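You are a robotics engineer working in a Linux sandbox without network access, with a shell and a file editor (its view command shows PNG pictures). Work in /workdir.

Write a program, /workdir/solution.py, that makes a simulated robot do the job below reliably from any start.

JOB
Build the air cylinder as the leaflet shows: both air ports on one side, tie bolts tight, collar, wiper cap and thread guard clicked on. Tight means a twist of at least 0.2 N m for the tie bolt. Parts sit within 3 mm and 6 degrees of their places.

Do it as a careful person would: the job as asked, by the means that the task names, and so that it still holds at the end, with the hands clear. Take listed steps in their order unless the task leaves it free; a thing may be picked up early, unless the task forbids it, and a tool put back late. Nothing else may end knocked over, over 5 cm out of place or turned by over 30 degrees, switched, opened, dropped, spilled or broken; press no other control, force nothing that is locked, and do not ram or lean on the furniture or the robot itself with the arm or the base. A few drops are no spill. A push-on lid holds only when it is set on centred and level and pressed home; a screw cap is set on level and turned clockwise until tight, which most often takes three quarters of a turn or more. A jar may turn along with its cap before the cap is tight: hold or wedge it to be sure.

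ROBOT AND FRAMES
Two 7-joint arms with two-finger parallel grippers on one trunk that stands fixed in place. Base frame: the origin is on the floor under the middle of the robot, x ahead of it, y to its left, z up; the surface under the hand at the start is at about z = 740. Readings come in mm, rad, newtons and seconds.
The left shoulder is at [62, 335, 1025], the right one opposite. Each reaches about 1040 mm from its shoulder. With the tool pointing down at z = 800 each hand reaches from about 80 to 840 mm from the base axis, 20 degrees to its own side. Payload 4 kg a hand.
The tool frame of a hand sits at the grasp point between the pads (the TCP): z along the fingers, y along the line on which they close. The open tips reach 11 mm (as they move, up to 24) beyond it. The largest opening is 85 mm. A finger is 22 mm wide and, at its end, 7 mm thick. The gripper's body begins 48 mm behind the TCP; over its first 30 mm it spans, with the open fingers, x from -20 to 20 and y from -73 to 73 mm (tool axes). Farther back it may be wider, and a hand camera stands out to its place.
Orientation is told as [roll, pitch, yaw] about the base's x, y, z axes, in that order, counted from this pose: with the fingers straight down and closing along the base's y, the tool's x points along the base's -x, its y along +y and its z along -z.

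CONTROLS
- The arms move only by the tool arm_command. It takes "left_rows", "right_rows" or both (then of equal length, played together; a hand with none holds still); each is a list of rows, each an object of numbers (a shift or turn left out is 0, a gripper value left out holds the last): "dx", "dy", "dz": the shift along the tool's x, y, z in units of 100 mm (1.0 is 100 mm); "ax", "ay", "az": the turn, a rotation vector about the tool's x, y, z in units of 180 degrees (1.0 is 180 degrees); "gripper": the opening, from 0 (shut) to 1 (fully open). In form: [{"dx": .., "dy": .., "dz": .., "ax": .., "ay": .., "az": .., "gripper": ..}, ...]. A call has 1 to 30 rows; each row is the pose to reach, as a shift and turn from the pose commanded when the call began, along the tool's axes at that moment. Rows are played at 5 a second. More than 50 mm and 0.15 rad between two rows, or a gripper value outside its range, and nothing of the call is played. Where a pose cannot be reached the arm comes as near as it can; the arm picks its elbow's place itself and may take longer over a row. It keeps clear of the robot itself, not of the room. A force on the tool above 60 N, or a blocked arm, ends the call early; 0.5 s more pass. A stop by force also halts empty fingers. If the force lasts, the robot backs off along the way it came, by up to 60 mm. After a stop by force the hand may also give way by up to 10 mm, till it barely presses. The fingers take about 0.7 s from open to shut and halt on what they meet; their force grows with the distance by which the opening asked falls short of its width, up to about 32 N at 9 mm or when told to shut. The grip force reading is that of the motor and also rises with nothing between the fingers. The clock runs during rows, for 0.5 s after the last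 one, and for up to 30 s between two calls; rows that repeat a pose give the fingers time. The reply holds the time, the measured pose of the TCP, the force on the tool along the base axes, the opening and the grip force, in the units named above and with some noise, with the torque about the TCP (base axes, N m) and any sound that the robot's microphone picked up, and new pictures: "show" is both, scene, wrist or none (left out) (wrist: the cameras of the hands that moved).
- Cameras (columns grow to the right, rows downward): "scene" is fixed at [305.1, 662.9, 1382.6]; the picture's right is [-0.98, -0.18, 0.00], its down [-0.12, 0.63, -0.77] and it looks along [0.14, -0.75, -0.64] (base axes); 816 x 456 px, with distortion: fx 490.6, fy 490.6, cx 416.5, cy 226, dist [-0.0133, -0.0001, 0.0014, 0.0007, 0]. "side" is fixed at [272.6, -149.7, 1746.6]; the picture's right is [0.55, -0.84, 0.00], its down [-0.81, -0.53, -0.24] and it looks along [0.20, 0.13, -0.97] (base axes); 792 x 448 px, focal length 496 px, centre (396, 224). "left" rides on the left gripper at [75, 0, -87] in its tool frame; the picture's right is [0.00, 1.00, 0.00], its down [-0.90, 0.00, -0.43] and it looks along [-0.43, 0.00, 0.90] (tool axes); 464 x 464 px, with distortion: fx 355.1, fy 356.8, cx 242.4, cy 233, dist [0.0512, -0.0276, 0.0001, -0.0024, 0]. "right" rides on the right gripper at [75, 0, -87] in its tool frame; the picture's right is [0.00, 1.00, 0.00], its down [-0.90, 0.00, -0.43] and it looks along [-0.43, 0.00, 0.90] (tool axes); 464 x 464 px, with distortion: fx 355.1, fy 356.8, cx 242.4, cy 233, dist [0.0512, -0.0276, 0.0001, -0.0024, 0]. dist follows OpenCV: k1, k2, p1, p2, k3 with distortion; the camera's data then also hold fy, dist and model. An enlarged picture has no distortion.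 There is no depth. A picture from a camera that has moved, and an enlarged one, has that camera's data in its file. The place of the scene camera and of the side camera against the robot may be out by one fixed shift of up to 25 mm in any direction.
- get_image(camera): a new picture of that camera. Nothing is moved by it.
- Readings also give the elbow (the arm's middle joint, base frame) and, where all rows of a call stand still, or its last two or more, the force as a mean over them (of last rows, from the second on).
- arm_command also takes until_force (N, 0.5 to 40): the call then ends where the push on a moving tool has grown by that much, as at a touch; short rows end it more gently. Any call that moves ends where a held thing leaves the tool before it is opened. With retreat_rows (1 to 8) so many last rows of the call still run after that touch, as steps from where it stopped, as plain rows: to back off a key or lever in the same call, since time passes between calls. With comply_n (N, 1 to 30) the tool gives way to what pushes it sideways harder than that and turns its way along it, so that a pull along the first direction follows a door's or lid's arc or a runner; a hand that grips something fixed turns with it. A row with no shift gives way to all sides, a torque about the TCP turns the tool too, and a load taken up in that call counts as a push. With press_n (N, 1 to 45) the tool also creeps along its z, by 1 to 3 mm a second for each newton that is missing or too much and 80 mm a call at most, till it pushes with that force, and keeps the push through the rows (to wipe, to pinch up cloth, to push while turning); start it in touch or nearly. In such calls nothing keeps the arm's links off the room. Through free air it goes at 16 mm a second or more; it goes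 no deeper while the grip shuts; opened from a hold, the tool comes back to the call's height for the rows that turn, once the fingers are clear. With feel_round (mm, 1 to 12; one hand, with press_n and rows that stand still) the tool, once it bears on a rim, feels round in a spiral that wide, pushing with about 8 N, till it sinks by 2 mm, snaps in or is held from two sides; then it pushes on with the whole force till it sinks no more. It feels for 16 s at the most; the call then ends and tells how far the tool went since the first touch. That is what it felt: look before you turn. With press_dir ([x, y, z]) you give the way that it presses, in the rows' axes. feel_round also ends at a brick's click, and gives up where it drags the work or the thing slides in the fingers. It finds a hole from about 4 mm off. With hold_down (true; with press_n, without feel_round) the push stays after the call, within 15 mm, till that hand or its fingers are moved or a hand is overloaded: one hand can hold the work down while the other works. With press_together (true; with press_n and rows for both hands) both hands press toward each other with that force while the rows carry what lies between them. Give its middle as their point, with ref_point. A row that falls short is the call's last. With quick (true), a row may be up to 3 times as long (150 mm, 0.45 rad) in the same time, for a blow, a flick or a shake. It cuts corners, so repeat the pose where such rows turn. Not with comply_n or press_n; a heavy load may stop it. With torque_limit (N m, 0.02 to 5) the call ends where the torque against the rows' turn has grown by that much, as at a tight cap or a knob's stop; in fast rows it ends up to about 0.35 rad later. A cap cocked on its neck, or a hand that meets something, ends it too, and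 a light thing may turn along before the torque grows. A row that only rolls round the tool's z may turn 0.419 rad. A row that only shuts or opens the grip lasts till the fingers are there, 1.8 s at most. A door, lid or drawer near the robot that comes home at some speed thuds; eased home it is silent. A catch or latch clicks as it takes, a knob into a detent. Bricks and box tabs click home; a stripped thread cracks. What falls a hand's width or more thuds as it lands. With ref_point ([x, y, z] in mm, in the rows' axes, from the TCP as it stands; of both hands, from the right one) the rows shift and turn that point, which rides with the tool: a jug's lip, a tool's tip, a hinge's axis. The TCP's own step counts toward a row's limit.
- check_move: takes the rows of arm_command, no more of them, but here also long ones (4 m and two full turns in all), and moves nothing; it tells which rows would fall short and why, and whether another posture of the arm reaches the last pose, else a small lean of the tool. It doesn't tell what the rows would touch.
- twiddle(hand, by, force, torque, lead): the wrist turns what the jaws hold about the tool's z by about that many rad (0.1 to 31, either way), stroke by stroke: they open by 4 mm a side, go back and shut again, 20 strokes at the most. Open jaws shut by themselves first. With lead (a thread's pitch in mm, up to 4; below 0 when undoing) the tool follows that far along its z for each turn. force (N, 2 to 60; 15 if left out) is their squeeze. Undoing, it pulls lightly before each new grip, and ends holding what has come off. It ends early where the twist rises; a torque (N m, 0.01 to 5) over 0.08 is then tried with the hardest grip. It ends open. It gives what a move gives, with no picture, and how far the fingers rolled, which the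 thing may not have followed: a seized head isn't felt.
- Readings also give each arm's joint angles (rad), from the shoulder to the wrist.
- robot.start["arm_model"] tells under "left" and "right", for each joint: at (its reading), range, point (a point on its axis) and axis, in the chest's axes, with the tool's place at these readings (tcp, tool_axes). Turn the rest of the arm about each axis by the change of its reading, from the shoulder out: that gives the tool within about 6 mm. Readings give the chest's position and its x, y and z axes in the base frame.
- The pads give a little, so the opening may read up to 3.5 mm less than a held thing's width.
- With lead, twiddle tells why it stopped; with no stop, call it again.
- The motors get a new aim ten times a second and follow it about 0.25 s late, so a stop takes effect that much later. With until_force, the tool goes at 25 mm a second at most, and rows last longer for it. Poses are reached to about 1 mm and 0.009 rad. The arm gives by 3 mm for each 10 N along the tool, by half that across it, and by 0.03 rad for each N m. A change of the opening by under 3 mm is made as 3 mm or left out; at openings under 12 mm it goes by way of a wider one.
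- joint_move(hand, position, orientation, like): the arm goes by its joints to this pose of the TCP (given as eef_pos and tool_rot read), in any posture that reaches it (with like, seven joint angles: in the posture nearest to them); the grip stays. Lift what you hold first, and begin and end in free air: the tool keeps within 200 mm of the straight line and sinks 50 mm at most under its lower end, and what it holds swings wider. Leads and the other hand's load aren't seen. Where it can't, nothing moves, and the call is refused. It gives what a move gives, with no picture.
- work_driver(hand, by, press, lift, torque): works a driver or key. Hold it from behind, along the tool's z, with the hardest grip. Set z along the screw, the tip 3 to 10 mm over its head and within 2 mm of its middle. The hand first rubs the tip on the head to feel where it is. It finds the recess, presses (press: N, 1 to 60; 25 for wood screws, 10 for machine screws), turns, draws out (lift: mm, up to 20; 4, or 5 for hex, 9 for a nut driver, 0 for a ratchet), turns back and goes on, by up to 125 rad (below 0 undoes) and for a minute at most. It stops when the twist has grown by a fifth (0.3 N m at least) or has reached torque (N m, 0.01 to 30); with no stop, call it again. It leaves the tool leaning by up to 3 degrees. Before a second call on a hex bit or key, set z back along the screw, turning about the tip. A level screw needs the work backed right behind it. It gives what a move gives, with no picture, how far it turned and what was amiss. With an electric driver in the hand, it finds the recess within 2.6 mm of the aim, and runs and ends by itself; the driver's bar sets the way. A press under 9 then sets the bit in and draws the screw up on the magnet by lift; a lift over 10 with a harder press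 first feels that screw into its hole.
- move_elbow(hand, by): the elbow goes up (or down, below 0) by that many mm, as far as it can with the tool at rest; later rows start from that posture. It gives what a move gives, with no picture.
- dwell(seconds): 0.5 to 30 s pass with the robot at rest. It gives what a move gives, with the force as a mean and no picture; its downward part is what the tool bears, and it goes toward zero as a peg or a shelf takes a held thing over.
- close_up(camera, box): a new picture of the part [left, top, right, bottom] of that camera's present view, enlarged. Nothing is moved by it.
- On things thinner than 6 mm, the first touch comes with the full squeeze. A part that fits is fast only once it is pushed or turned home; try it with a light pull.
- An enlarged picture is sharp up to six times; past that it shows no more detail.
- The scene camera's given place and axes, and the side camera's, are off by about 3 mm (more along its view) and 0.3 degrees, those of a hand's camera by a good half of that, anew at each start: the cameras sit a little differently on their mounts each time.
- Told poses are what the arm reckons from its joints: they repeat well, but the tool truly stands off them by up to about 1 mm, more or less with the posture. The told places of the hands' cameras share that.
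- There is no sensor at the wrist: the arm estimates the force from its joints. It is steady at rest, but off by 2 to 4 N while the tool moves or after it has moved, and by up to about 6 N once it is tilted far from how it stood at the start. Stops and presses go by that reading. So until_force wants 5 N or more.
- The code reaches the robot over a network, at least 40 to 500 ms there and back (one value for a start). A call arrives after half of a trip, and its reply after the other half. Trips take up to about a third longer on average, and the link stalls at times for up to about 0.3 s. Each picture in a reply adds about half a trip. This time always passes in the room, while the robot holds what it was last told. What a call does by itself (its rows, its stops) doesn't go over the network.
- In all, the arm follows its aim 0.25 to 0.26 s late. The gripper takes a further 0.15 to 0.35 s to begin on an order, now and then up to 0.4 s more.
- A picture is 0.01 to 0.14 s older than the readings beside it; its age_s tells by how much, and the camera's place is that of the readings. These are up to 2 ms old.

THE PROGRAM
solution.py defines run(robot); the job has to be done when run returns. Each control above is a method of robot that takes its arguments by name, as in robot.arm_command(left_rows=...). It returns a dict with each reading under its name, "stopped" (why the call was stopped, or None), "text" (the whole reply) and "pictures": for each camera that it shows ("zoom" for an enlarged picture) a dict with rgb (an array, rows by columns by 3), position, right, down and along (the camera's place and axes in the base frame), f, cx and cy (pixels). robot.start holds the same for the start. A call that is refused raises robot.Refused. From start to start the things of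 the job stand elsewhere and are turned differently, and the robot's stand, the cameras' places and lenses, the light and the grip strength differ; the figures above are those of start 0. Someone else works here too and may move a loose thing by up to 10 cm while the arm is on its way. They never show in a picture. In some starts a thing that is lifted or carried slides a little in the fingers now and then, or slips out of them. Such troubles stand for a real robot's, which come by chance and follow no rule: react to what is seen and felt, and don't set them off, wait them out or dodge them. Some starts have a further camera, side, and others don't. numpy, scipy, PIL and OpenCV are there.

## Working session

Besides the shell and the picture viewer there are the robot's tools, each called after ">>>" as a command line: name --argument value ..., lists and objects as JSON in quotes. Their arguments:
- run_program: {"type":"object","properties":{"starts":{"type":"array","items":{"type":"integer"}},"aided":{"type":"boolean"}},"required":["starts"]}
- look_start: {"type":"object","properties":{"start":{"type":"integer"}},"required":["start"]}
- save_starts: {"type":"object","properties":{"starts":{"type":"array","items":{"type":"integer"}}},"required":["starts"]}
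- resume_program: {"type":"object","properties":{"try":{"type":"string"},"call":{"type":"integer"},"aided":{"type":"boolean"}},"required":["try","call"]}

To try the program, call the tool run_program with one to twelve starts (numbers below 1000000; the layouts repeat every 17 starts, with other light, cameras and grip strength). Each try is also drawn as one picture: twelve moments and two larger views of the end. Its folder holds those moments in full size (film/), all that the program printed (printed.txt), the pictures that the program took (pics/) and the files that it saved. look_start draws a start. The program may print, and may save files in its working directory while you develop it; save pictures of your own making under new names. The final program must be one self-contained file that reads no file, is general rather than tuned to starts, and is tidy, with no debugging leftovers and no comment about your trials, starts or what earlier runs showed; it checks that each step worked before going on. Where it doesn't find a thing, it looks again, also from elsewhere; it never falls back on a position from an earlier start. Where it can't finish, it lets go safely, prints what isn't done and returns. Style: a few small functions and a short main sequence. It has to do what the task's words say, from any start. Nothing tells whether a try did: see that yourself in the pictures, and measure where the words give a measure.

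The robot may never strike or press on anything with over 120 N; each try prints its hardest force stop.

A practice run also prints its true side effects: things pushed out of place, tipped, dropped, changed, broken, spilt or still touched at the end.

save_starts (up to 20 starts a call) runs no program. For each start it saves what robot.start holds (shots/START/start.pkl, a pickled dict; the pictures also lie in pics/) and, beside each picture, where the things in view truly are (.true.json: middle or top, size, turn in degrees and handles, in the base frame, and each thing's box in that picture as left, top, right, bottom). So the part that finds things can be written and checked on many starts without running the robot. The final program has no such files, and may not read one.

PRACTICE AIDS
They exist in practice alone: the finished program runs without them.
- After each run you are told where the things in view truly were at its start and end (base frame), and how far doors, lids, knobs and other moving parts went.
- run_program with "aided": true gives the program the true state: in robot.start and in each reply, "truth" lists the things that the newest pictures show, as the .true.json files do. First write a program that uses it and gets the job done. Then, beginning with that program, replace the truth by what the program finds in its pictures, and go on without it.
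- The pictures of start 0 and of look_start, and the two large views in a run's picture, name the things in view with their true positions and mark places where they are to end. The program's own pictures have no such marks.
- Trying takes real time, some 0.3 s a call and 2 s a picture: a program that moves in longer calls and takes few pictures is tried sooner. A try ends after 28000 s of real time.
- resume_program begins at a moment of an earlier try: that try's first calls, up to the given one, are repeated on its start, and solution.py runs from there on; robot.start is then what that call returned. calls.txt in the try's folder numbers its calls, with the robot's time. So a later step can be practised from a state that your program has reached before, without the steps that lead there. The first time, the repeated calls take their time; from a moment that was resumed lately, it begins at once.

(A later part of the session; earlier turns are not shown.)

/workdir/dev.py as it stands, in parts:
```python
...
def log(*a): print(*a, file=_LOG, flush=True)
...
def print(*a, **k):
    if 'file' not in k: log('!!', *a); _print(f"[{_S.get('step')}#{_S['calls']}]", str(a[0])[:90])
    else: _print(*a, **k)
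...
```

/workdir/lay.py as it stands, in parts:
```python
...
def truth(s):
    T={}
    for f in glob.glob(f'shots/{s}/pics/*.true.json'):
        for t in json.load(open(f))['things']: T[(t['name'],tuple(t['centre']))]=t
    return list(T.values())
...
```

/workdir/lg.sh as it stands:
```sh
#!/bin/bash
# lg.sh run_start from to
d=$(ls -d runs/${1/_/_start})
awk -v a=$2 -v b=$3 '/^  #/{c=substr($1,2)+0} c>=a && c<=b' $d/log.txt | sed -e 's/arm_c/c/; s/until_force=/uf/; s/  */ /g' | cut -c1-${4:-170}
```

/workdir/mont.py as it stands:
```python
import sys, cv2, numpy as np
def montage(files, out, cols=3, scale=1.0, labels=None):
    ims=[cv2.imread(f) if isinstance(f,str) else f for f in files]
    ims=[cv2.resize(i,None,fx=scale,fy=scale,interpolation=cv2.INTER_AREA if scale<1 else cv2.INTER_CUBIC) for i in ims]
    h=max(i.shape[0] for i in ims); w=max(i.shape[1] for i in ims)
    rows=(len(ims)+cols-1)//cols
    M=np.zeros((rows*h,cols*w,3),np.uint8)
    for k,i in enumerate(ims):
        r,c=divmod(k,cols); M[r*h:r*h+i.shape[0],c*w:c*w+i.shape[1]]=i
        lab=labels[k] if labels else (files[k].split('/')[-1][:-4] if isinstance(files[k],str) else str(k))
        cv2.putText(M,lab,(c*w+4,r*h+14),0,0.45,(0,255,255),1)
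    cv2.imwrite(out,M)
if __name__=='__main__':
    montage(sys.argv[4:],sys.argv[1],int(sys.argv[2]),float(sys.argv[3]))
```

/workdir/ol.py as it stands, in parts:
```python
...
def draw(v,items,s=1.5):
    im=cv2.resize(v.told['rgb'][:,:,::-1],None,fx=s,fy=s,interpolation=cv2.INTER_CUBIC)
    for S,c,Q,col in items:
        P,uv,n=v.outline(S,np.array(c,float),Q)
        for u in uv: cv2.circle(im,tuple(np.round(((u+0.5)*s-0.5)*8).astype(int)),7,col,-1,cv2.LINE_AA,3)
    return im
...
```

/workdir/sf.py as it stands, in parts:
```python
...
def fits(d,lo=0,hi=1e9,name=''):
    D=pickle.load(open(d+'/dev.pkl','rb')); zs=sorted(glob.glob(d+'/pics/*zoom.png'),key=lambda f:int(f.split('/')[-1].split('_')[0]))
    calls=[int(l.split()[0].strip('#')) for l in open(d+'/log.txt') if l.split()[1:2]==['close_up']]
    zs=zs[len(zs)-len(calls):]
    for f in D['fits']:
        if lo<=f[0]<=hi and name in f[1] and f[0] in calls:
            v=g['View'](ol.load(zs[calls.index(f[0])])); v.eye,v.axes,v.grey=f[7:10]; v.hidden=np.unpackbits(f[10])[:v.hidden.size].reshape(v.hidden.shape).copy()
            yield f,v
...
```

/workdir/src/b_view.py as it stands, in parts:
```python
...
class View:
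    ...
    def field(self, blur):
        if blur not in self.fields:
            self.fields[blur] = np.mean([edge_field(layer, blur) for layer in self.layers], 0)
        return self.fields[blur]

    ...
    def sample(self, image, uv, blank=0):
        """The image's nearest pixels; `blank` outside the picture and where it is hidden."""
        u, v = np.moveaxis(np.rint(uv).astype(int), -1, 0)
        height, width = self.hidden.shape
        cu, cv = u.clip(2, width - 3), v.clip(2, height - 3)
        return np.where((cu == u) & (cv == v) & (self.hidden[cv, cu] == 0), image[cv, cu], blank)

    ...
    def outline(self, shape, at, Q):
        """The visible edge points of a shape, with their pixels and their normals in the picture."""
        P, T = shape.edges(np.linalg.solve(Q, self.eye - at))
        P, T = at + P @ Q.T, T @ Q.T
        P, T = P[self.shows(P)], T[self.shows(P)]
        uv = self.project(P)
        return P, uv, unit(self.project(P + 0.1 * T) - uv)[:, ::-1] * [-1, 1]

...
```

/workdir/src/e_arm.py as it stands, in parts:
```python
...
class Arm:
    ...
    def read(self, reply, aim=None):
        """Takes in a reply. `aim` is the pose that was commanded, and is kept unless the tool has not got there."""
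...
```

View /workdir/runs/036_start48/film.png

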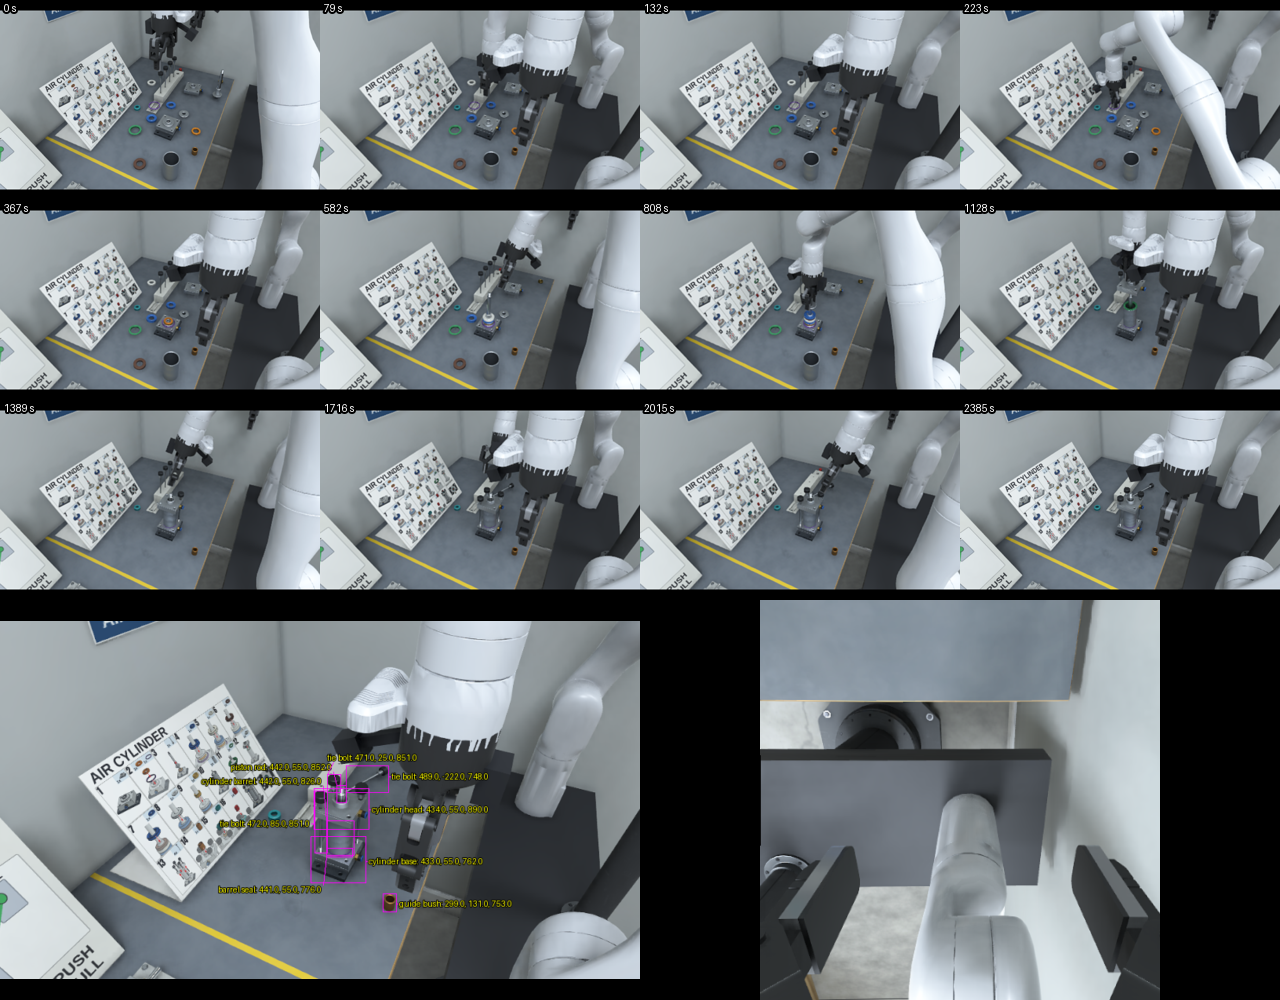

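```bash
cd /workdir; grep -n -E '====' runs/036_start45/log.txt | tail -4; ./lg.sh 036_45 795 862 170 | grep -v -E 'joint|uf12'; python3 sf.py 036_45:795:862:guard 036_45:795:862:cap
```

```text
956:==== step 17 tighten () call 662 t 1623.5 real 657
1124:==== step 18 mount ('guide bush', 152) call 781 t 2616.2 real 1761
1160:==== step 19 mount ('wiper cap', 169) call 804 t 2660.7 real 1781
1197:==== step 20 mount ('thread guard', 184) call 828 t 2717.6 real 1808
 #795 close_up left
 fit head [442.73 63.75 870.39] moved [ 0.38 0.17 -0.61] rot [-0. -0. 14.8] score 0.63 col 0.74 vis 0.44
 #796 c l t2643.9 n2 p[442.2, 63.7, 988.2] F[-2.5, 0.2, -1.6] w22.4
 #797 c l t2648.7 n20 uf6 p[442.8, 63.5, 933.9] F[-3.2, -0.1, 2.2] w22.4
 #798 c l t2650.7 n4 p[442.5, 63.6, 932.8] F[-2.9, -0.3, -0.9] w37.2
 #799 c l t2652.4 n5 p[442.4, 63.8, 957.5] F[-2.2, -0.3, -0.4] w37.2
>> inspect 
 #800 c l t2653.7 n2 p[442.4, 63.9, 970.9] F[-1.8, -0.7, -2.0] w37.2
 #803 close_up left
 fit head [442.1 63.57 871.1 ] moved [-0.62 -0.18 0.1 ] rot [ 0. -0. 14.8] score 0.53 col 0.93 vis 0.40
 #804 close_up left
 fit guide bush [441.64 63.06 892.94] moved [-0.07 -0.11 -0.56] rot [-0.6 0.9 15. ] score 0.46 col 0.71 vis 0.70
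<< inspect (array([-0.47, -0.51, 0.94]), array([-0.6, 0.9, 0.2]))
 judged 0.25 dz 1.5 col 0.70 vis 0.71
==== step 19 mount ('wiper cap', 169) call 804 t 2660.7 real 1781
>> pick wiper cap [571.06 69.33 740. ] left cost 2.2 lean 0.07 rise 0
 #807 close_up left
 fit wiper cap [570.33 67.18 738.67] moved [-0.73 -2.15 -1.33] rot [-0. -0. 0.] score 0.60 col 0.98 vis 1.00
 #808 c l t2679.4 n2 p[571.6, 67.1, 805.0] F[-1.8, 0.3, -0.5] w46.8
 #809 c l t2682.6 n12 uf6 p[571.5, 67.4, 765.4] F[-1.8, 0.5, 0.9] w46.8
 #810 c l t2684.7 n4 p[571.9, 67.3, 765.6] F[-1.3, 0.6, 3.0] w32.0
 #811 c l t2686.7 n6 p[571.6, 67.4, 785.4] F[-0.7, 0.0, -1.6] w32.0
 #812 c l t2688.3 n4 p[571.3, 67.3, 814.8] F[-1.3, -0.5, -0.7] w32.0
>> put goal [442.1 63.57 909. ] entry 940
 #813 c l t2690.3 n6 p[571.4, 67.3, 987.2] F[-3.4, -0.4, -2.0] w32.0
>> measure_load 
 #816 close_up left
 fit wiper cap [442.22 63.86 952.8 ] moved [0.47 0.17 0.73] rot [ -0.6 -0.2 -75.1] score 0.57 col 0.23 vis 0.86
<< load [ 0.17 -0.38 26.24] world tilt [ -0.6 -0.2 -75.1]
 #817 close_up left
 fit head [442.68 63.96 870.38] moved [ 0.58 0.39 -0.62] rot [-0. -0. 14.9] score 0.62 col 0.72 vis 0.35
 #818 c l t2697.9 n2 p[442.4, 62.2, 971.8] F[-2.9, 0.2, -0.9] w32.0
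 #819 c l t2701.0 n12 uf6 p[442.9, 62.1, 939.6] F[-2.2, -0.4, 1.2] w32.0
 #820 c l t2703.6 n9 press_n=25 p[442.7, 62.2, 934.6] F[-7.4, 4.8, 24.8] w32.0 HEARD snap
 #821 c l t2706.0 n4 p[442.6, 62.2, 934.6] F[-1.8, 0.1, -0.1] w46.8
 #822 c l t2707.7 n5 p[443.0, 61.8, 945.5] F[-2.4, 0.1, 0.1] w46.8
 #823 c l t2709.0 n3 p[442.6, 62.5, 960.1] F[-2.7, 0.4, 0.0] w46.8
>> inspect 
 #824 c l t2710.4 n2 p[442.6, 62.3, 971.6] F[-2.1, 0.0, 0.3] w46.8
 #827 close_up left
 fit head [442.09 63.49 871.1 ] moved [-0.59 -0.47 0.1 ] rot [ 0. 0. 14.9] score 0.41 col 0.83 vis 0.32
 #828 close_up left
 fit wiper cap [442. 63.54 908.9 ] moved [-0.58 -0.15 -0.1 ] rot [-0.2 1.7 14.7] score 0.57 col 0.79 vis 0.67
<< inspect (array([-0.08, 0.05, -0.1 ]), array([-0.2, 1.7, -0.2]))
 judged 0.37 dz 0.0 col 0.82 vis 0.65
==== step 20 mount ('thread guard', 184) call 828 t 2717.6 real 1808
 #833 close_up right
 fit head [443.46 63.85 870.89] moved [ 1.37 0.36 -0.11] rot [-0. -0. 14.7] score 0.54 col 0.81 vis 0.20
>> pick thread guard [ 273.52 -275.47 740. ] right cost 2.8 lean 0.45 rise 0
 #836 close_up right
 fit thread guard [ 274.75 -276.93 739.16] moved [ 1.23 -1.46 -0.84] rot [-0. 0. 0.] score 0.61 col 1.00 vis 1.00
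 #837 c r t2751.1 n2 p[281.8, -274.6, 810.3] F[1.1, -1.5, 1.7] w33.5
 #838 c r t2754.2 n12 uf6 p[282.3, -274.9, 770.5] F[0.9, -0.4, -0.3] w33.5
 #839 c r t2756.3 n4 p[282.3, -274.9, 770.6] F[0.8, -0.4, -0.3] w18.9
 #840 c r t2758.3 n6 p[282.0, -275.1, 790.2] F[1.7, -1.3, -0.8] w18.9
 #841 c r t2759.8 n4 p[281.9, -274.6, 820.3] F[-0.2, -1.3, -0.5] w18.9
>> put goal [443.46 63.85 924. ] entry 940
 #842 c r t2761.8 n6 p[281.6, -274.7, 991.8] F[1.2, -0.8, -1.1] w18.9
>> measure_load 
 #845 close_up right
 fit thread guard [443.51 68.45 950.95] moved [-0.1 4.63 -1.41] rot [ 2. 0.6 -105.1] score 0.49 col 0.41 vis 0.82
<< load [ 2.98 0.06 35. ] world tilt [ 2. 0.6 -105.1]
 #846 close_up right
 fit head [443.74 63.76 870.9 ] moved [ 0.28 -0.09 -0.1 ] rot [-0. -0. 14.6] score 0.57 col 0.78 vis 0.22
 #847 c r t2771.6 n2 p[443.6, 52.7, 979.2] F[2.0, -1.6, 0.8] w18.9
 #848 c r t2773.5 n6 uf6 p[443.7, 52.8, 970.7] F[2.0, -1.1, 0.4] w18.9 STOP stopped in row 6 (right hand): the force on the tool changed by as muc
 #849 c r t2776.1 n9 press_n=25 p[444.2, 51.6, 962.8] F[-3.4, -10.4, 25.0] w19.2
 #850 c r t2778.9 n4 p[444.0, 51.3, 963.1] F[0.9, -1.6, 0.2] w32.8
 #851 c r t2780.7 n5 p[444.2, 52.9, 973.2] F[2.8, -2.7, -0.5] w32.8
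 #852 c r t2782.2 n3 p[443.7, 51.6, 988.0] F[1.7, -3.3, -0.4] w32.8
>> inspect 
 #855 close_up right
 fit head [443.32 64. 870.67] moved [-0.42 0.24 -0.33] rot [-0. -0. 14.6] score 0.54 col 0.81 vis 0.24
 #856 close_up right
 fit thread guard [442.98 63.26 927. ] moved [-1.14 -0.64 1.5 ] rot [ 3.3 12.8 17.5] score 0.40 col 0.99 vis 1.00
<< inspect (array([-0.34, -0.74, 3. ]), array([ 3.3, 12.8, 2.6]))
 judged 0.27 dz 1.5 col 0.99 vis 1.00
>> press_home 
 #859 c r t2799.9 n4 p[443.7, 64.4, 989.5] F[0.8, -3.5, 0.1] w2.0
 #860 c r t2802.0 n10 uf6 p[443.5, 64.4, 977.9] F[1.3, -1.1, 1.3] w2.0 STOP stopped in row 7 (right hand): the force on the tool changed by as muc
 #861 c r t2804.6 n9 press_n=25 p[444.9, 64.7, 977.1] F[0.1, -6.0, 24.5] w0.0
 #862 c r t2805.9 n3 p[444.4, 64.4, 977.5] F[2.3, -1.7, 4.9] w0.0
6
```

View /workdir/m1.png

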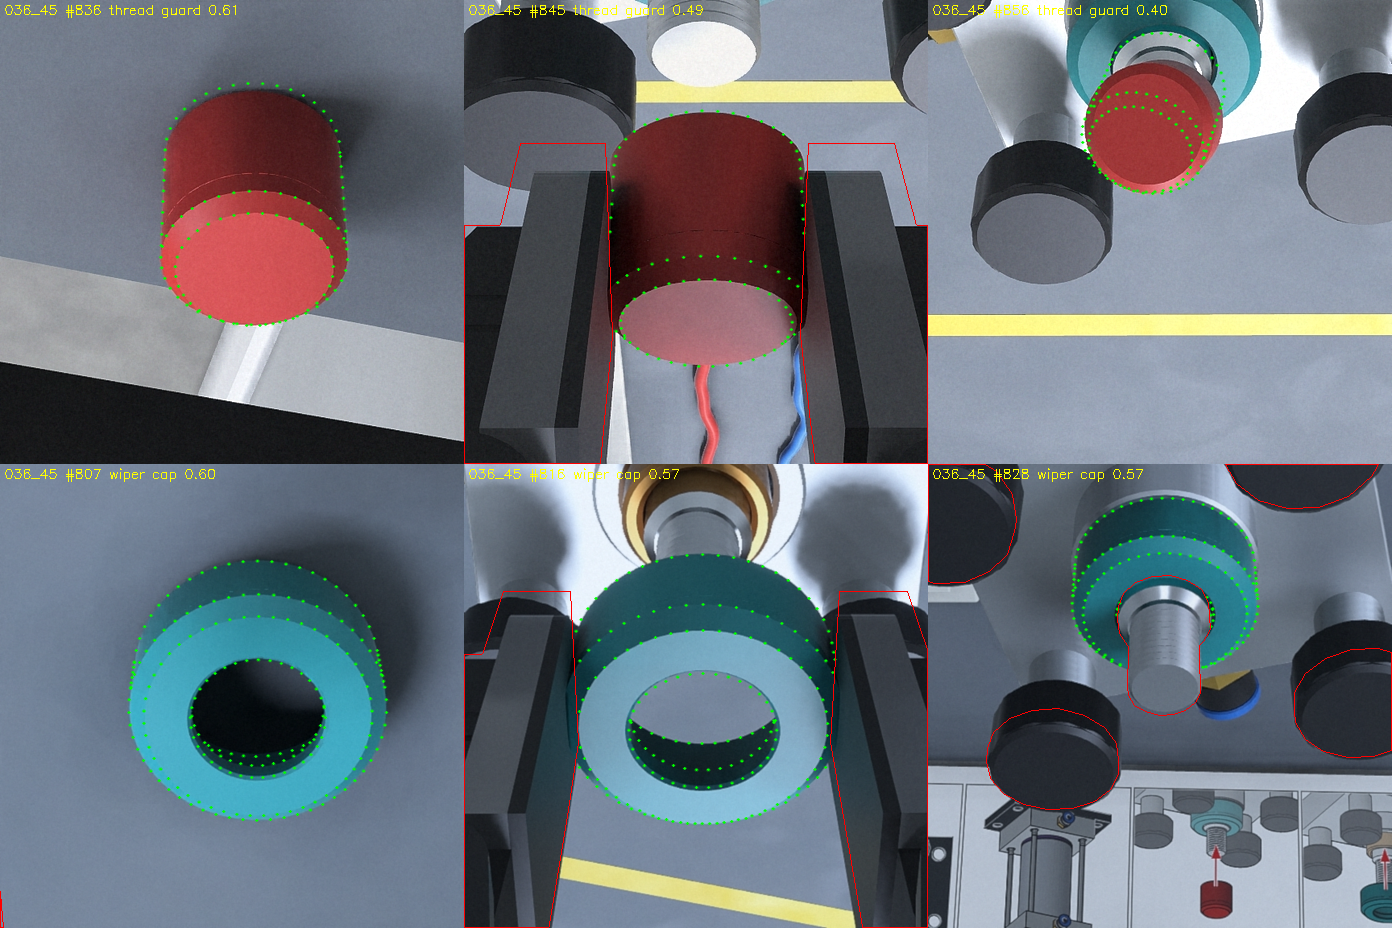

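```bash
cd /workdir; cat slides.py t15.py; python3 slides.py 32; python3 t15.py 35
```

```text
import glob,re,sys
for d in sorted(glob.glob('runs/*')):
    if int(d[5:8])<int(sys.argv[1]): continue
    try: L=open(d+'/log.txt').read().split('\n')
    except: continue
    out=[];first=False
    for i,l in enumerate(L):
        if l.startswith('>> pick'): first=True
        if l.startswith('>> measure_load') and first and 'fit' in L[i+2]:
            first=False
            m=re.search(r'fit (.*?) \[.*?moved \[(.*?)\] rot \[(.*?)\]',L[i+2]); mv=[float(x) for x in m.group(2).split()]; r=[float(x) for x in m.group(3).split()]
            out.append(f"{m.group(1).split()[0][:4]}:{mv[2]:.0f}/{(mv[0]**2+mv[1]**2)**.5:.0f}/{(r[0]**2+r[1]**2)**.5:.0f}")
    print(d[5:],' '.join(out))
# in-hand fit shifts along / across the line of sight, and table fit z
import glob,pickle,sys,numpy as np,collections
np.set_printoptions(precision=1,suppress=True,linewidth=200)
H=collections.defaultdict(list);T=collections.defaultdict(list)
for d in sorted(glob.glob('runs/*')):
    if int(d[5:8])<int(sys.argv[1]): continue
    try: D=pickle.load(open(d+'/dev.pkl','rb')); L=open(d+'/log.txt').read().split('\n')
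    except: continue
    F={f[0]:f for f in D['fits'] or []}; first=False
    for i,l in enumerate(L):
        if l.startswith('>> pick'):
            first=True; c=[x for x in L[i:i+25] if 'close_up' in x]
            if c:
                f=F.get(int(c[0].split()[0][1:]))
                if f and abs(f[2][2]-740)<0.01 and f[6]>0.3: T[f[1]].append((f[4][2]-740,f[6]))
        if l.startswith('>> measure_load') and first and 'fit' in L[i+2]:
            first=False; f=F[int(L[i+1].split()[0][1:])]; s=f[4]-f[7]; s/=np.linalg.norm(s); m=f[4]-f[2]; h=s*[1,1,0]; h/=np.linalg.norm(h)
            H[f[1]].append((m@h,m[2],f[6]))
for n in H:
    a=np.array(H[n]); t=np.array(T.get(n,[(0,0)])); print(f'{n:13s} n{len(a):3d} away {np.median(a[:,0]):5.1f}±{a[:,0].std():.1f} z {np.median(a[:,1]):5.1f}±{a[:,1].std():.1f} score {np.median(a[:,2]):.2f}/{a[:,2].min():.2f}  table z {np.median(t[:,0]):5.1f} score {np.median(t[:,1]):.2f}')
032_start34 barr:0/1/0 bump:-2/2/1 pist:2/0/1 pist:0/1/0
032_start35 barr:0/0/0 barr:1/0/0 bump:-0/1/0 pist:2/0/0 pist:0/0/1 guid:-0/1/1 magn:0/1/0 pist:0/1/0 pist:0/0/0 coll:-2/3/2 barr:0/0/0 step:-0/1/2
032_start36 barr:1/1/1 bump:1/1/0 pist:4/0/0
032_start37 barr:1/1/1 bump:-2/2/1
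033_start34 barr:0/1/1 bump:0/0/0
033_start35 barr:1/0/0 bump:-0/0/0 pist:2/0/0 pist:-1/0/0 pist:0/0/0 guid:0/1/0 magn:0/0/0 magn:0/1/0 magn:-0/0/0 magn:-0/0/3
033_start36 barr:1/0/1 bump:0/1/0 pist:4/1/0 pist:0/1/0 guid:-1/0/0 magn:0/0/0 pist:0/0/0 pist:0/1/0 coll:-2/2/2 barr:-0/2/0 step:1/1/0 head:-0/0/0 tie:1/9/3 tie:0/3/1 tie:-0/3/1 tie:1/4/2
033_start37 barr:0/1/1 bump:-1/1/1 pist:2/0/1 pist:0/1/1 guid:-0/0/0 magn:0/1/0 pist:0/0/1 pist:1/1/1 coll:-1/2/2 barr:1/1/0 step:0/0/0 head:0/0/1 tie:-2/11/4 tie:-2/10/4 tie:-2/11/4 tie:1/6/4
034_start36 pist:-0/1/0
035_start38 barr:1/1/1 bump:-1/1/1 pist:2/1/0 pist:-1/0/0 guid:-0/0/1 magn:0/0/0 pist:-0/0/0 pist:0/0/0 coll:-1/2/1 barr:0/0/0 step:1/1/0 head:0/0/0 tie:0/8/3 tie:-1/2/1 tie:0/9/3 tie:0/2/1
035_start39 barr:1/0/0 bump:-1/0/1 pist:1/4/0 pist:0/0/0 guid:-0/1/0 magn:0/1/0 pist:0/0/0 pist:0/0/0 coll:-1/2/2 barr:1/0/0 step:0/0/0 head:-1/0/1 tie:1/2/1 tie:4/2/0 tie:8/3/0 tie:1/6/2
035_start40 base:-7/0/0 barr:1/1/1 bump:-2/1/1 pist:1/1/1 pist:0/0/0 guid:-0/0/2 magn:-0/0/0 pist:-0/1/1 pist:0/0/1 coll:-1/1/2
035_start41 base:-0/2/0 barr:0/2/0 bump:-1/1/1 pist:2/0/1 pist:0/0/0 guid:-0/0/0 magn:-0/0/0 pist:1/1/0 pist:1/0/0 coll:-1/1/2 barr:1/1/0 step:0/0/0 head:-0/1/0 tie:-0/6/3 tie:-1/8/3 tie:-0/13/5 tie:-0/4/1 tie:-2/10/3
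036_start43 barr:0/0/0 bump:-1/0/1 pist:2/0/0 pist:0/0/1 guid:0/1/0 magn:-0/0/0 pist:0/0/0 pist:1/0/0 coll:-2/3/2 barr:1/1/0 step:1/0/1 head:0/0/1 tie:-1/1/0 tie:-1/0/0
036_start44 
036_start45 barr:1/1/1 bump:-2/1/1 pist:2/1/1 pist:-0/1/0 guid:-0/1/0 magn:-0/0/0 pist:0/0/0 pist:0/1/1 coll:-1/1/2 barr:1/1/0 step:1/1/1 head:-0/1/1 tie:-0/1/0 tie:0/1/0 tie:-0/1/0 tie:0/1/0 guid:0/1/0 wipe:1/0/1 thre:-1/5/2
036_start48 barr:1/1/0 bump:-0/1/0 pist:2/1/0 pist:0/0/1 guid:0/1/2 magn:0/1/0 pist:-0/0/0 pist:0/0/0 coll:-1/3/2 barr:1/1/0 step:0/1/0 head:-0/0/0 tie:-1/1/0 tie:-0/1/0 tie:0/1/0 tie:-0/1/0 tie:-1/0/0
barrel seal   n  6 away  -0.2±0.3 z   0.7±0.3 score 0.62/0.59  table z   0.0 score 0.00
bumper ring   n  6 away   0.6±0.4 z  -1.2±0.6 score 0.67/0.66  table z   0.1 score 0.73
piston rod    n  6 away  -0.0±1.6 z   1.6±0.4 score 0.59/0.47  table z   0.4 score 0.66
piston seal   n 12 away  -0.2±0.3 z   0.1±0.4 score 0.59/0.55  table z   0.2 score 0.56
guide ring    n  6 away   0.0±0.8 z  -0.1±0.2 score 0.62/0.59  table z   0.6 score 0.73
magnet ring   n  6 away  -0.0±0.3 z   0.2±0.4 score 0.50/0.43  table z   0.1 score 0.56
piston disc   n  6 away   0.2±0.2 z   0.4±0.2 score 0.61/0.57  table z  -0.3 score 0.78
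collar        n  6 away   1.7±0.9 z  -1.1±0.3 score 0.65/0.51  table z  -1.0 score 0.66
barrel        n  6 away  -0.3±0.4 z   0.8±0.2 score 0.75/0.60  table z  -0.5 score 0.75
stepped seal  n  6 away   0.1±0.4 z   0.5±0.2 score 0.62/0.56  table z  -0.1 score 0.66
head          n  6 away  -0.1±0.3 z  -0.2±0.5 score 0.62/0.59  table z  -0.1 score 0.72
tie bolt      n 24 away   0.4±4.5 z  -0.4±1.9 score 0.47/0.36  table z   0.0 score 0.00
base          n  1 away   0.1±0.0 z  -0.0±0.0 score 0.71/0.71  table z  -0.4 score 0.78
guide bush    n  1 away   0.5±0.0 z   0.3±0.0 score 0.71/0.71  table z  -1.1 score 0.72
wiper cap     n  1 away   0.0±0.0 z   0.7±0.0 score 0.57/0.57  table z  -1.3 score 0.60
thread guard  n  1 away   4.6±0.0 z  -1.4±0.0 score 0.49/0.49  table z  -0.8 score 0.61
```

```bash
cd /workdir; cat > t17.py <<'E'
# tune a profile on close-ups whose depth is known (table: z=740, in hand: the pick's pose)
import sys,glob,sf,ol,numpy as np
from scipy.optimize import minimize
from mont import montage
g=sf.g; name=sys.argv[1]
M={'collar':(lambda p:g['ring'](p[0],p[1],p[2],(0,0),p[3],p[4]),[28,16.7,12,.8,1]),
   'thread guard':(lambda p:g['Shape']([(0,0),(p[0]-p[4],0),(p[0],p[4]),(p[0],p[1]-p[2]),(p[0]-p[3],p[1]),(0,p[1])],(0,9.4,16.5),(0,0)),[9.5,18,1.5,1.5,.7]),
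   'guide bush':(lambda p:g['ring'](p[0],p[1],p[2],(0,0),p[3],p[4]),[23.2,16.8,26,.8,.8])}
make,p0=M[name]; data=[]
for d in sorted(glob.glob('runs/03[3-9]*')+glob.glob('runs/0[4-9]*')):
    L=open(d+'/log.txt').read().split('\n')
    try: F=list(sf.fits(d,0,1e9,name))
    except Exception as e: continue
    for f,v in F:
        if f[6]>0.3 and abs(f[2][2]-740)<.01: data.append(('table',v,np.append(f[4][:2],740),np.eye(3)))
        elif f[6]>0.3 and f[2][2]>945 and data and data[-1][0]=='table': data.append(('hand',v,f[2],f[3]))
data=data[-14:]; print(len(data))
def settle(S,k,v,at,Q):
    fr=v.axes if k=='hand' else np.eye(3); play=(2,2,0.15,.005,.005,.005) if k=='hand' else (2,2,.15,0,0,0)
    if k=='hand': s=g['unit'](at+10*g['UP']-v.eye); fr=g['along'](s)
    return g['refine']([v],S,at,Q,play,(4,3,2,1.5,1,1),fr)
def cost(p):
    S=make(p); tot=0
    for k,v,at,Q in data:
        at,Q=settle(S,k,v,at,Q); P,uv,n=v.outline(S,at,Q); tot+=(v.sample(v.field(1.5),uv)*(n@[1,-1j])**2).real.mean()
    return -tot/len(data)
p=np.array(p0,float); best=cost(p); print(p,best)
for step in (.4,.2,.1):
    for it in range(3):
        ch=False
        for i in range(len(p)):
            for s in(-step,step):
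                q=p.copy(); q[i]+=s
                if q[i]>0.05 and (c:=cost(q))<best-1e-4: p,best,ch=q,c,True; break
        if not ch: break
    print(p,best)
S=make(p); montage([ol.draw(v,[(S,*settle(S,k,v,at,Q),(0,255,0))],1.0) for k,v,at,Q in data[-6:]],'m1.png',3,1.0,[d[0] for d in data[-6:]])
E
time python3 t17.py collar; cp m1.png m2.png; python3 t17.py 'thread guard'
```

```text
14
[28.  16.7 12.   0.8  1. ] -0.6239840151722001
[28.  16.7 11.2  0.8  1. ] -0.7140020199910007
[28.  16.7 11.   0.8  1. ] -0.7153729725356346
[28.  16.8 11.1  0.8  1. ] -0.7165563113849606
2
[ 9.5 18.   1.5  1.5  0.7] -0.6153581204544976
[ 9.5 17.6  1.5  1.5  1.1] -0.6852388935320097
[ 9.5 17.8  1.5  1.5  1.1] -0.6856727806302567
[ 9.5 17.6  1.5  1.5  0.8] -0.690183844349785
real	0m13.491s
user	0m12.590s
sys	0m0.201s
```

View /workdir/m2.png

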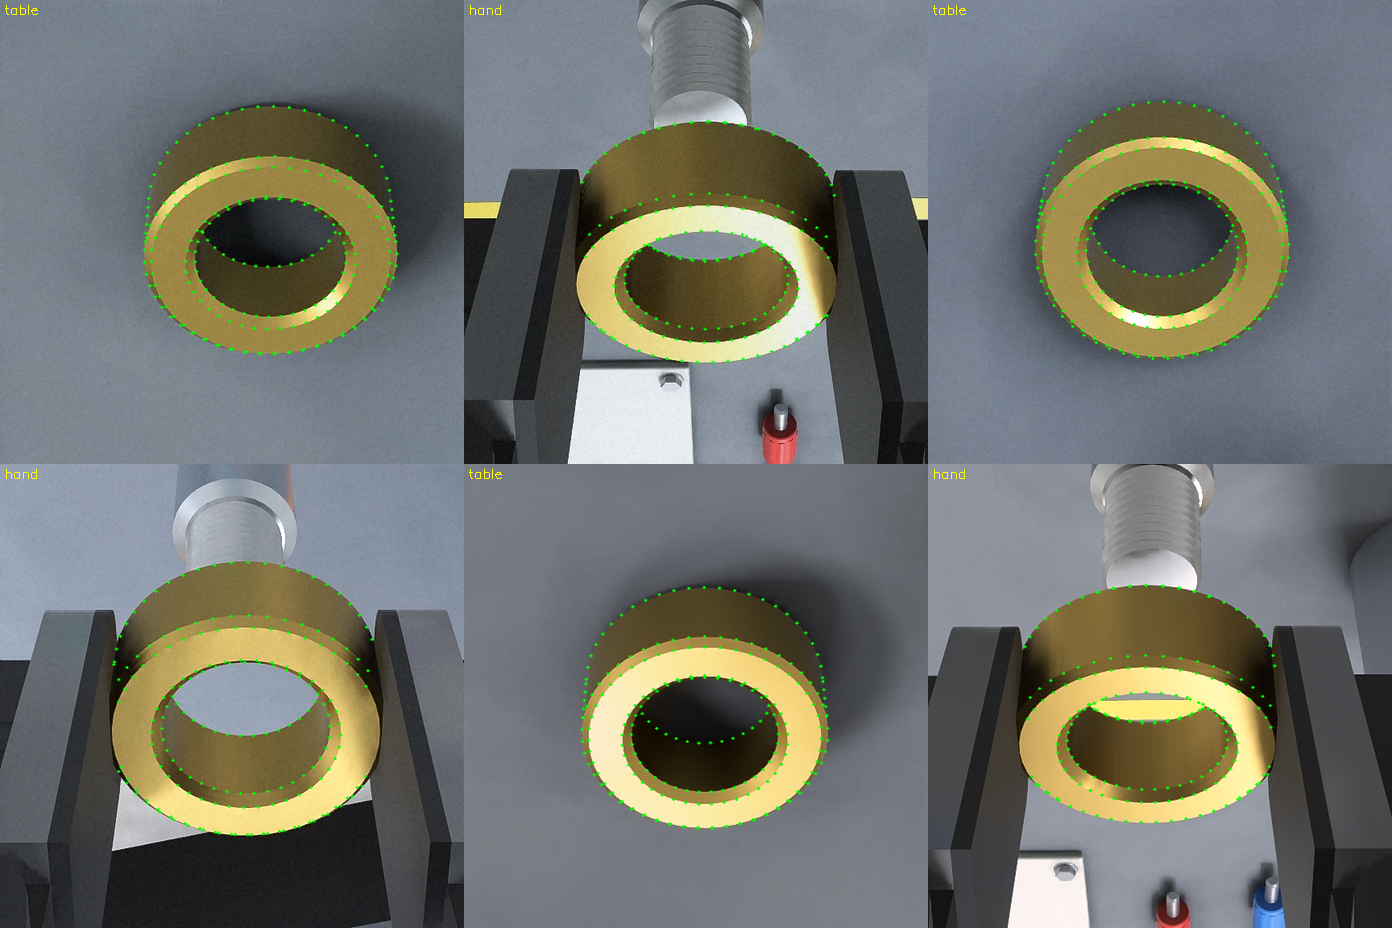

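View /workdir/m1.png

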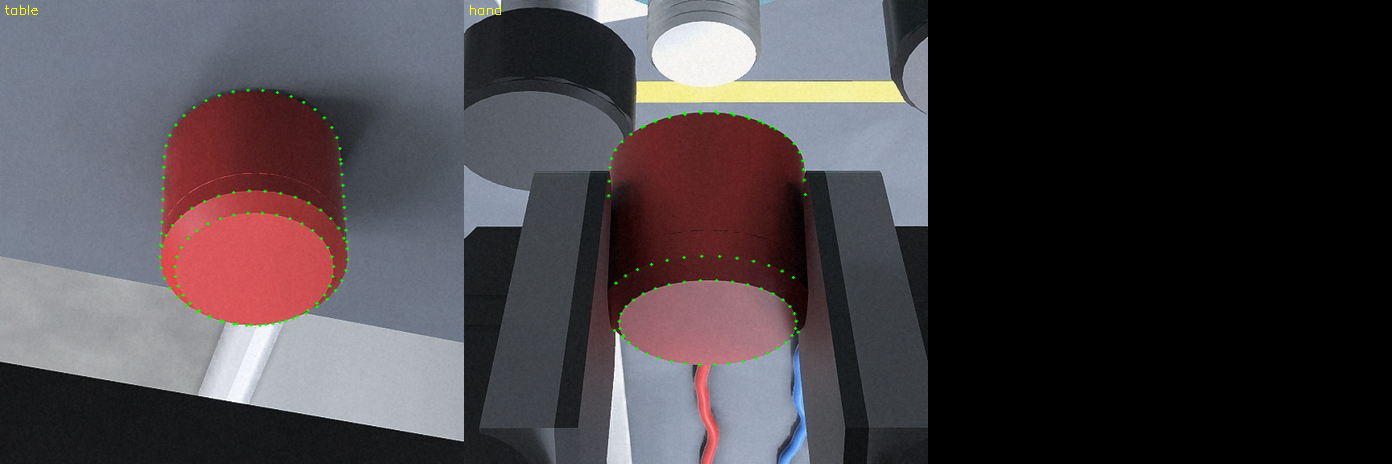

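```bash
cd /workdir; ls -d runs/02[0-4]*; grep -n -i -A14 'guard' runs/02[2-4]*/printed.txt | cut -c1-220 | tail -50; grep -n -i -B2 -A22 'guard' runs/024*/solution.py | tail -60; ls runs/024*/pics | tail
```

```text
runs/020_start0
runs/021_start0
runs/022_start0
runs/023_start0
runs/024_start0
runs/024_start0/printed.txt:28:  fit pick guard [287.52 -79.79 739.07] moved [ 0.52  0.21 -0.93] rot [0. 0. 0.] 0.27 0.76
runs/024_start0/printed.txt-29-at r t 516.2 [287.2 -80.2 767.7] err [-0.32 -0.41 -0.16] ae [-0.22 -0.14  0.23] F [-0.2  0.8  0.5] w 34.8
runs/024_start0/printed.txt-30-gripped r t 517.6 [287.3 -80.1 767.7] err [-0.22 -0.31 -0.16] ae [-0.22 -0.14  0.23] F [-0.2  0.7  0.5] w 18.4
runs/024_start0/printed.txt-31-  gf 31.6
runs/024_start0/printed.txt-32-lifted r t 521.0 [ 287.3  -80.4 1009.7] err [-0.22 -0.61 -0.3 ] ae [0.   0.   0.11] F [-0.5  0.2 -0.5] w 18.4
runs/024_start0/printed.txt:33:  fit hand guard [445.47 129.87 950.23] moved [-1.85  1.01 -1.94] rot [  1.56   1.18 -11.56] 0.21 0.2
runs/024_start0/printed.txt-34-over r t 526.6 [449.3 127.8 974.5] err [ 0.03  0.23 -0.08] ae [0.16 0.01 0.11] F [-1.9  1.3 -0.2] w 18.4
runs/024_start0/printed.txt-35-   > stopped in row 5 (right hand): the force on the tool changed by as much as was asked; the commanded pose now lies on the row's line, as far along as the tool got
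runs/024_start0/printed.txt-36-down r t 528.3 [449.1 127.9 962.8] err [0. 0. 0.] ae [0. 0. 0.] F [-0.1  1.5  0.9] w 18.4
runs/024_start0/printed.txt-37-  foot [447.47 129.37 932.23] goal [447.65 128.95 915.  ]
runs/024_start0/printed.txt-38-   > heard: snap
runs/024_start0/printed.txt-39-pressed r t 531.0 [449.8 129.4 951. ] err [0. 0. 0.] ae [0. 0. 0.] F [-2.7 -1.7 25.1] w 18.8
runs/024_start0/printed.txt-40-  foot [448.43 131.16 920.43]
runs/024_start0/printed.txt-41-open r t 533.7 [449.2 128.9 951.2] err [-0.6 -0.5  0.2] ae [-0.04  0.04  0.  ] F [ 0.2  0.1 -0.4] w 33.6
runs/024_start0/printed.txt:42:  fit  guard [447.15 130.14 921.62] moved [-0.5   1.19 -0.38] rot [0.82 0.96 0.01] 0.25 0.35
107- disc=Shape(ring(48.3,16.8,8,1.1,1)), collar=Shape(ring(28,16.7,12,0.8,1)), barrel=Shape(ring(57,50,96,0.2,1.4)),
108- green=Shape([(20.5,0),(23,0),(24.5,1.5),(24.5,6),(28.5,6),(28.5,8.5),(28,9),(21.5,9),(20.5,8)]),
109: bush=Shape(ring(23.2,16.8,26,0.8,0.8)), cap=Shape([(15.5,0),(16.2,0.7),(16.2,11),(14.2,13),(8.4,13),(8.4,10),(13,10),(13,0)]), guard=Shape([(0,0),(9.5,0),(9.5,16.5),(8,18),(0,18)]),
110- rod=Shape([(0,0),(7,0),(8,1),(8,24),(24,24),(24,28.5),(23.5,29),(12,29),(12,64),(10.5,65.5),(8,65.5),(8,159.5),(5.8,161),(5.8,175),(4.8,176),(0,176)]),
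111- bolt=Shape([(0,0),(2.5,0),(3,.5),(3,16),(3,135),(7,135),(7,147),(12.3,147),(12.3,161),(0,161)]),knob=Shape([(0,0),(12.2,0),(12.2,14),(0,14)]))
112-def swing(a,b): 
113-    a,b=a/np.linalg.norm(a),b/np.linalg.norm(b); return Rot.from_rotvec(np.cross(a,b)).as_matrix()
114-def fix(p,e):
115-    A=np.array([p['right'],p['down'],p['along']]).T
116-    B=A@Rot.from_rotvec(e[3:6]/100).as_matrix()
117-    return {**p,'position':p['position']+A@e[:3],'right':B[:,0],'down':B[:,1],'along':B[:,2]}
118-class Arm:
119-    def __init__(s,robot,hand):
120-        s.robot,s.hand=robot,hand; s.side=1 if hand=='left' else -1
121-        s.S=np.array([60,330.*s.side,1025]); s.sign=np.array([-s.side,1,s.side,1,s.side,1,s.side]); s.cal=np.zeros(6)
122-        s.take(robot.start); s.sync(); s.off=Rot.from_euler('ZYZ',(s.q*s.sign)[:3]).inv()
123-        a=s.q*s.sign; s.off=(rz(a[0])@ry(a[1])@rz(a[2])@ry(a[3])@rz(a[4])@ry(a[5])@rz(a[6])).T@s.R
124-    def take(s,r):
125-        s.r=r; h=s.hand
126-        s.pos=np.array(r[h+'_eef_pos']); s.R=Rot.from_euler('xyz',r[h+'_tool_rot']).as_matrix()@DOWN; s.force=np.array(r[h+'_force']); s.width=r[h+'_width']; s.q=np.array(r[h+'_joint angles']); s.elbow=np.array(r[h+'_elbow'])
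127-        return r
128-    def sync(s): s.cp,s.cR=s.pos.copy(),s.R.copy()
129-    def ik(s,p,R):
130-        d=p-309.5*R[:,2]-s.S; D=np.linalg.norm(d); c=(D*D-420.8**2-314.3**2)/(2*420.8*314.3)
131-        q4=np.arccos(np.clip(c,-1,1)); q1=np.arctan2(d[1],d[0]); q2=np.arctan2(np.hypot(*d[:2]),d[2])-np.arctan2(314.3*np.sin(q4),420.8+314.3*np.cos(q4))
--
222-    r=A.go(hold=9,press_n=25); A.rep('pressed'); print('  foot',A.pos+A.R@h); A.zoom(B+[0,0,175],80)
223-    let_go(A,46,990); c,_,_=A.fit('cap',B+[0,0,169],play=(2,2,2,.03,.03,0),deep=9); A.go(A.cp+[0,0,30])
224:    h,hQ=pick(A,'guard',[287,-80,740],2.6,gz=4,hover=1010); h=place(A,'guard',h,hQ,B+[0,0,175],940,2.4,hover=1010); A.zoom(B+[0,0,195],80)
225-    r=A.go(hold=9,press_n=25); A.rep('pressed'); print('  foot',A.pos+A.R@h)
226:    let_go(A,34,990); c,_,_=A.fit('guard',B+[0,0,182],play=(2,2,2,.03,.03,0),deep=6)
227-    A.jm([400,-200,1100],tool(2.4)); robot.close_up(camera='scene',box=[335,180,475,340])
342_zoom.json
342_zoom.png
350_zoom.json
350_zoom.png
354_zoom.json
354_zoom.png
358_zoom.json
358_zoom.png
360_zoom.json
360_zoom.png
```

```bash
cd /workdir; python3 - <<'E'
from lay import truth
for t in truth(0): print(t['name'],t['centre'],t.get('size'),t['foot_top_z'],t['yaw'])
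print()
import numpy as np
for s in range(17):
    b=[t for t in truth(s) if 'base' in t['name']][0]; p=[t for t in truth(s) if t['name']=='barrel seal'][0]; c=np.array(b['centre'][:2])
    print(s,c,b['yaw'],'P',p['centre'][:2],'dist',np.hypot(*(c-[60,330])).round(),np.hypot(*(c-[60,-330])).round())
E
python3 - <<'E'
from mont import montage
import cv2
montage([cv2.imread(f'/workdir/runs/024_start0/pics/{k}_zoom.png') for k in (350,354,358)],'/workdir/m1.png',3,1.0,['a','b','c'])
E
```

```text
cylinder base [439.0, 129.0, 762.0] [120.0, 96.0, 45.0] [740.0, 785.0] -89.0
barrel seal [565.0, -40.0, 755.0] [57.0, 57.0, 4.0] [753.0, 757.0] -90.0
bumper ring [342.0, 76.0, 744.0] [40.0, 40.0, 8.0] [740.0, 748.0] -72.0
piston rod [309.0, -172.0, 828.0] [48.0, 48.0, 176.0] [740.0, 916.0] -171.0
piston seal [372.0, -254.0, 744.0] [49.0, 49.0, 9.0] [740.0, 749.0] -135.0
guide ring [477.0, -140.0, 745.0] [49.0, 49.0, 10.0] [740.0, 750.0] -15.0
magnet ring [317.0, 264.0, 744.0] [47.0, 47.0, 8.0] [740.0, 748.0] 68.0
piston seal [393.0, -172.0, 744.0] [49.0, 49.0, 9.0] [740.0, 749.0] 82.0
piston disc [365.0, -69.0, 744.0] [48.0, 48.0, 8.0] [740.0, 748.0] -164.0
cylinder barrel [508.0, 306.0, 788.0] [57.0, 57.0, 96.0] [740.0, 836.0] 102.0
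stepped seal [560.0, 150.0, 745.0] [57.0, 57.0, 9.0] [740.0, 749.0] 162.0
cylinder head [414.0, -362.0, 759.0] [80.0, 96.0, 38.0] [740.0, 778.0] 96.0
guide bush [652.0, -257.0, 753.0] [23.0, 23.0, 26.0] [740.0, 766.0] 63.0
tie bolt [566.0, -111.0, 826.0] [25.0, 25.0, 161.0] [745.0, 906.0] -90.0
tie bolt [566.0, -167.0, 826.0] [25.0, 25.0, 161.0] [745.0, 906.0] -90.0
tie bolt [566.0, -223.0, 826.0] [25.0, 25.0, 161.0] [745.0, 906.0] -90.0

0 [439. 129.] -89.0 P [565.0, -40.0] dist 429.0 595.0
1 [443.  56.] -93.0 P [565.0, -40.0] dist 471.0 544.0
2 [531.  83.] -109.0 P [665.0, -40.0] dist 532.0 626.0
3 [509.  16.] -95.0 P [665.0, -140.0] dist 548.0 567.0
4 [511.  95.] -87.0 P [565.0, -40.0] dist 509.0 620.0
5 [597.  66.] -64.0 P [715.0, -90.0] dist 598.0 667.0
6 [ 616. -235.] -60.0 P [715.0, -40.0] dist 793.0 564.0
7 [623. -25.] 171.0 P [715.0, -140.0] dist 666.0 640.0
8 [400. -32.] -85.0 P [565.0, -140.0] dist 497.0 452.0
9 [462.  77.] -91.0 P [565.0, -40.0] dist 475.0 572.0
10 [718.  28.] 88.0 P [715.0, -90.0] dist 724.0 749.0
11 [462.  72.] -92.0 P [565.0, -40.0] dist 478.0 569.0
12 [ 502. -117.] 148.0 P [715.0, -90.0] dist 629.0 491.0
13 [529.  18.] -76.0 P [665.0, -40.0] dist 563.0 584.0
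14 [439.  55.] -91.0 P [565.0, -40.0] dist 468.0 540.0
15 [551.  29.] -90.0 P [715.0, -90.0] dist 576.0 608.0
16 [557.  -6.] 179.0 P [665.0, -90.0] dist 600.0 593.0
```

View /workdir/m1.png

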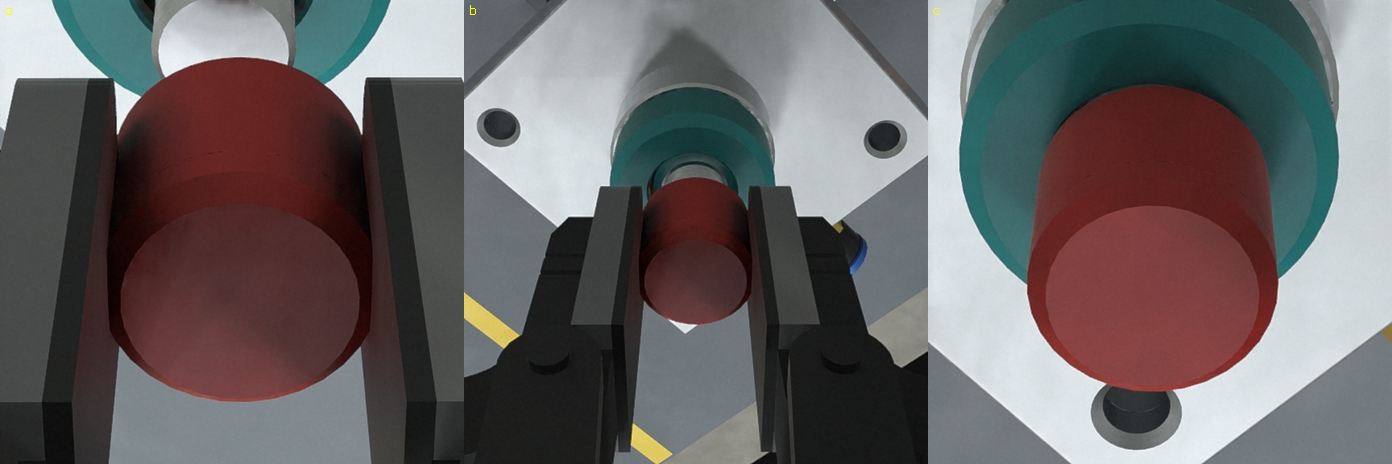

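```bash
cd /workdir; grep -A12 '>> pick head' runs/036_start4[358]/log.txt | grep -E 'n[46] p' | cut -c1-140; grep -A14 '>> pick piston rod' runs/036_start4[358]/log.txt | grep -E 'n[46] p' | cut -c1-140; cat t4.py; grep -c -E '>> pick' runs/036_start45/log.txt
```

```text
# offline planner test
from ol import *
G=src(); globals().update(G)
import pickle,sys
class FR:
    class Refused(Exception): pass
    start=pickle.load(open('shots/0/start.pkl','rb'))
B=pickle.load(open('benches.pkl','rb'))
def mk(s):
    c=Cell(FR()); b=c.bench; b.rack,b.leaflet=B[s][:2]; b.loose=[Part(*t) for t in B[s][2]]; b.built=[Part(*t) for t in B[s][3]]
    for a in c.arms: a.at=a.rest*1.
    return c
def lean(plan,part): 
    R=tool_pose(plan.grasp,part)[1]; return np.arccos(-R[2,2])
def one(s):
    c=mk(s); b=c.bench; out=[]; t0=time.time()
    base=b.base
    out.append(f'L{s%17} base {base.at[:2].round()} rem {remoteness(c,base.at):.0f}')
    if remoteness(c,base.at)>80:
        p,g=plan_aside(c,base); out.append(f'MOVE {g.at[:2].round()} {p.cost:.1f}'); b.built[0]=g
    line=[]
    for name,h,*corner in [*STACK,*[('tie bolt',30,k) for k in CROSSWISE],*TOP]:
        goal=seat(b,name,h,*corner); entry=max(x[:,2].max() for p in b.built for x in p.solids())
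        plan,part=min(((plan_carry(c,p,goal,entry,RECIPES[name]),p) for p in b.loose if p.name==name),key=lambda t:t[0].cost)
        line.append(f'{name.split()[-1][:3]}:'+(f'{plan.arm.hand[0]}{plan.cost:.1f}'+(f'/{lean(plan,part):.2f}' if lean(plan,part)>0.01 else '') if plan.arm else 'NONE'+str(part.at[:2].round())))
        if plan.cost>8:
            d,g=plan_aside(c,part)
            if d.cost<plan.cost-6: b.loose.remove(part); b.loose.append(g); line[-1]+=f'[aside {d.cost:.1f}/{lean(d,part):.2f} {g.at[:2].round()}'; part=g; plan=plan_carry(c,g,goal,entry,RECIPES[name]); line[-1]+=f' then {plan.cost:.1f}]'
        b.loose.remove(part)
        k=plan_look(c,c.arms,goal.point([0,0,goal.shape.face[2]]),SPINS,(0.3,.15,.45,0),(200,240,280,330))[0]
        if k>3: line[-1]+=f'(look {k:.1f})'
        b.built.append(goal)
    return ' '.join(out+[' '.join(line)+f' t{time.time()-t0:.0f}'])
if __name__=='__main__':
    from multiprocessing import Pool
    for r in Pool(os.cpu_count()).imap(one,sorted(B,key=lambda s:s%17)): print(r,flush=True)
24
```

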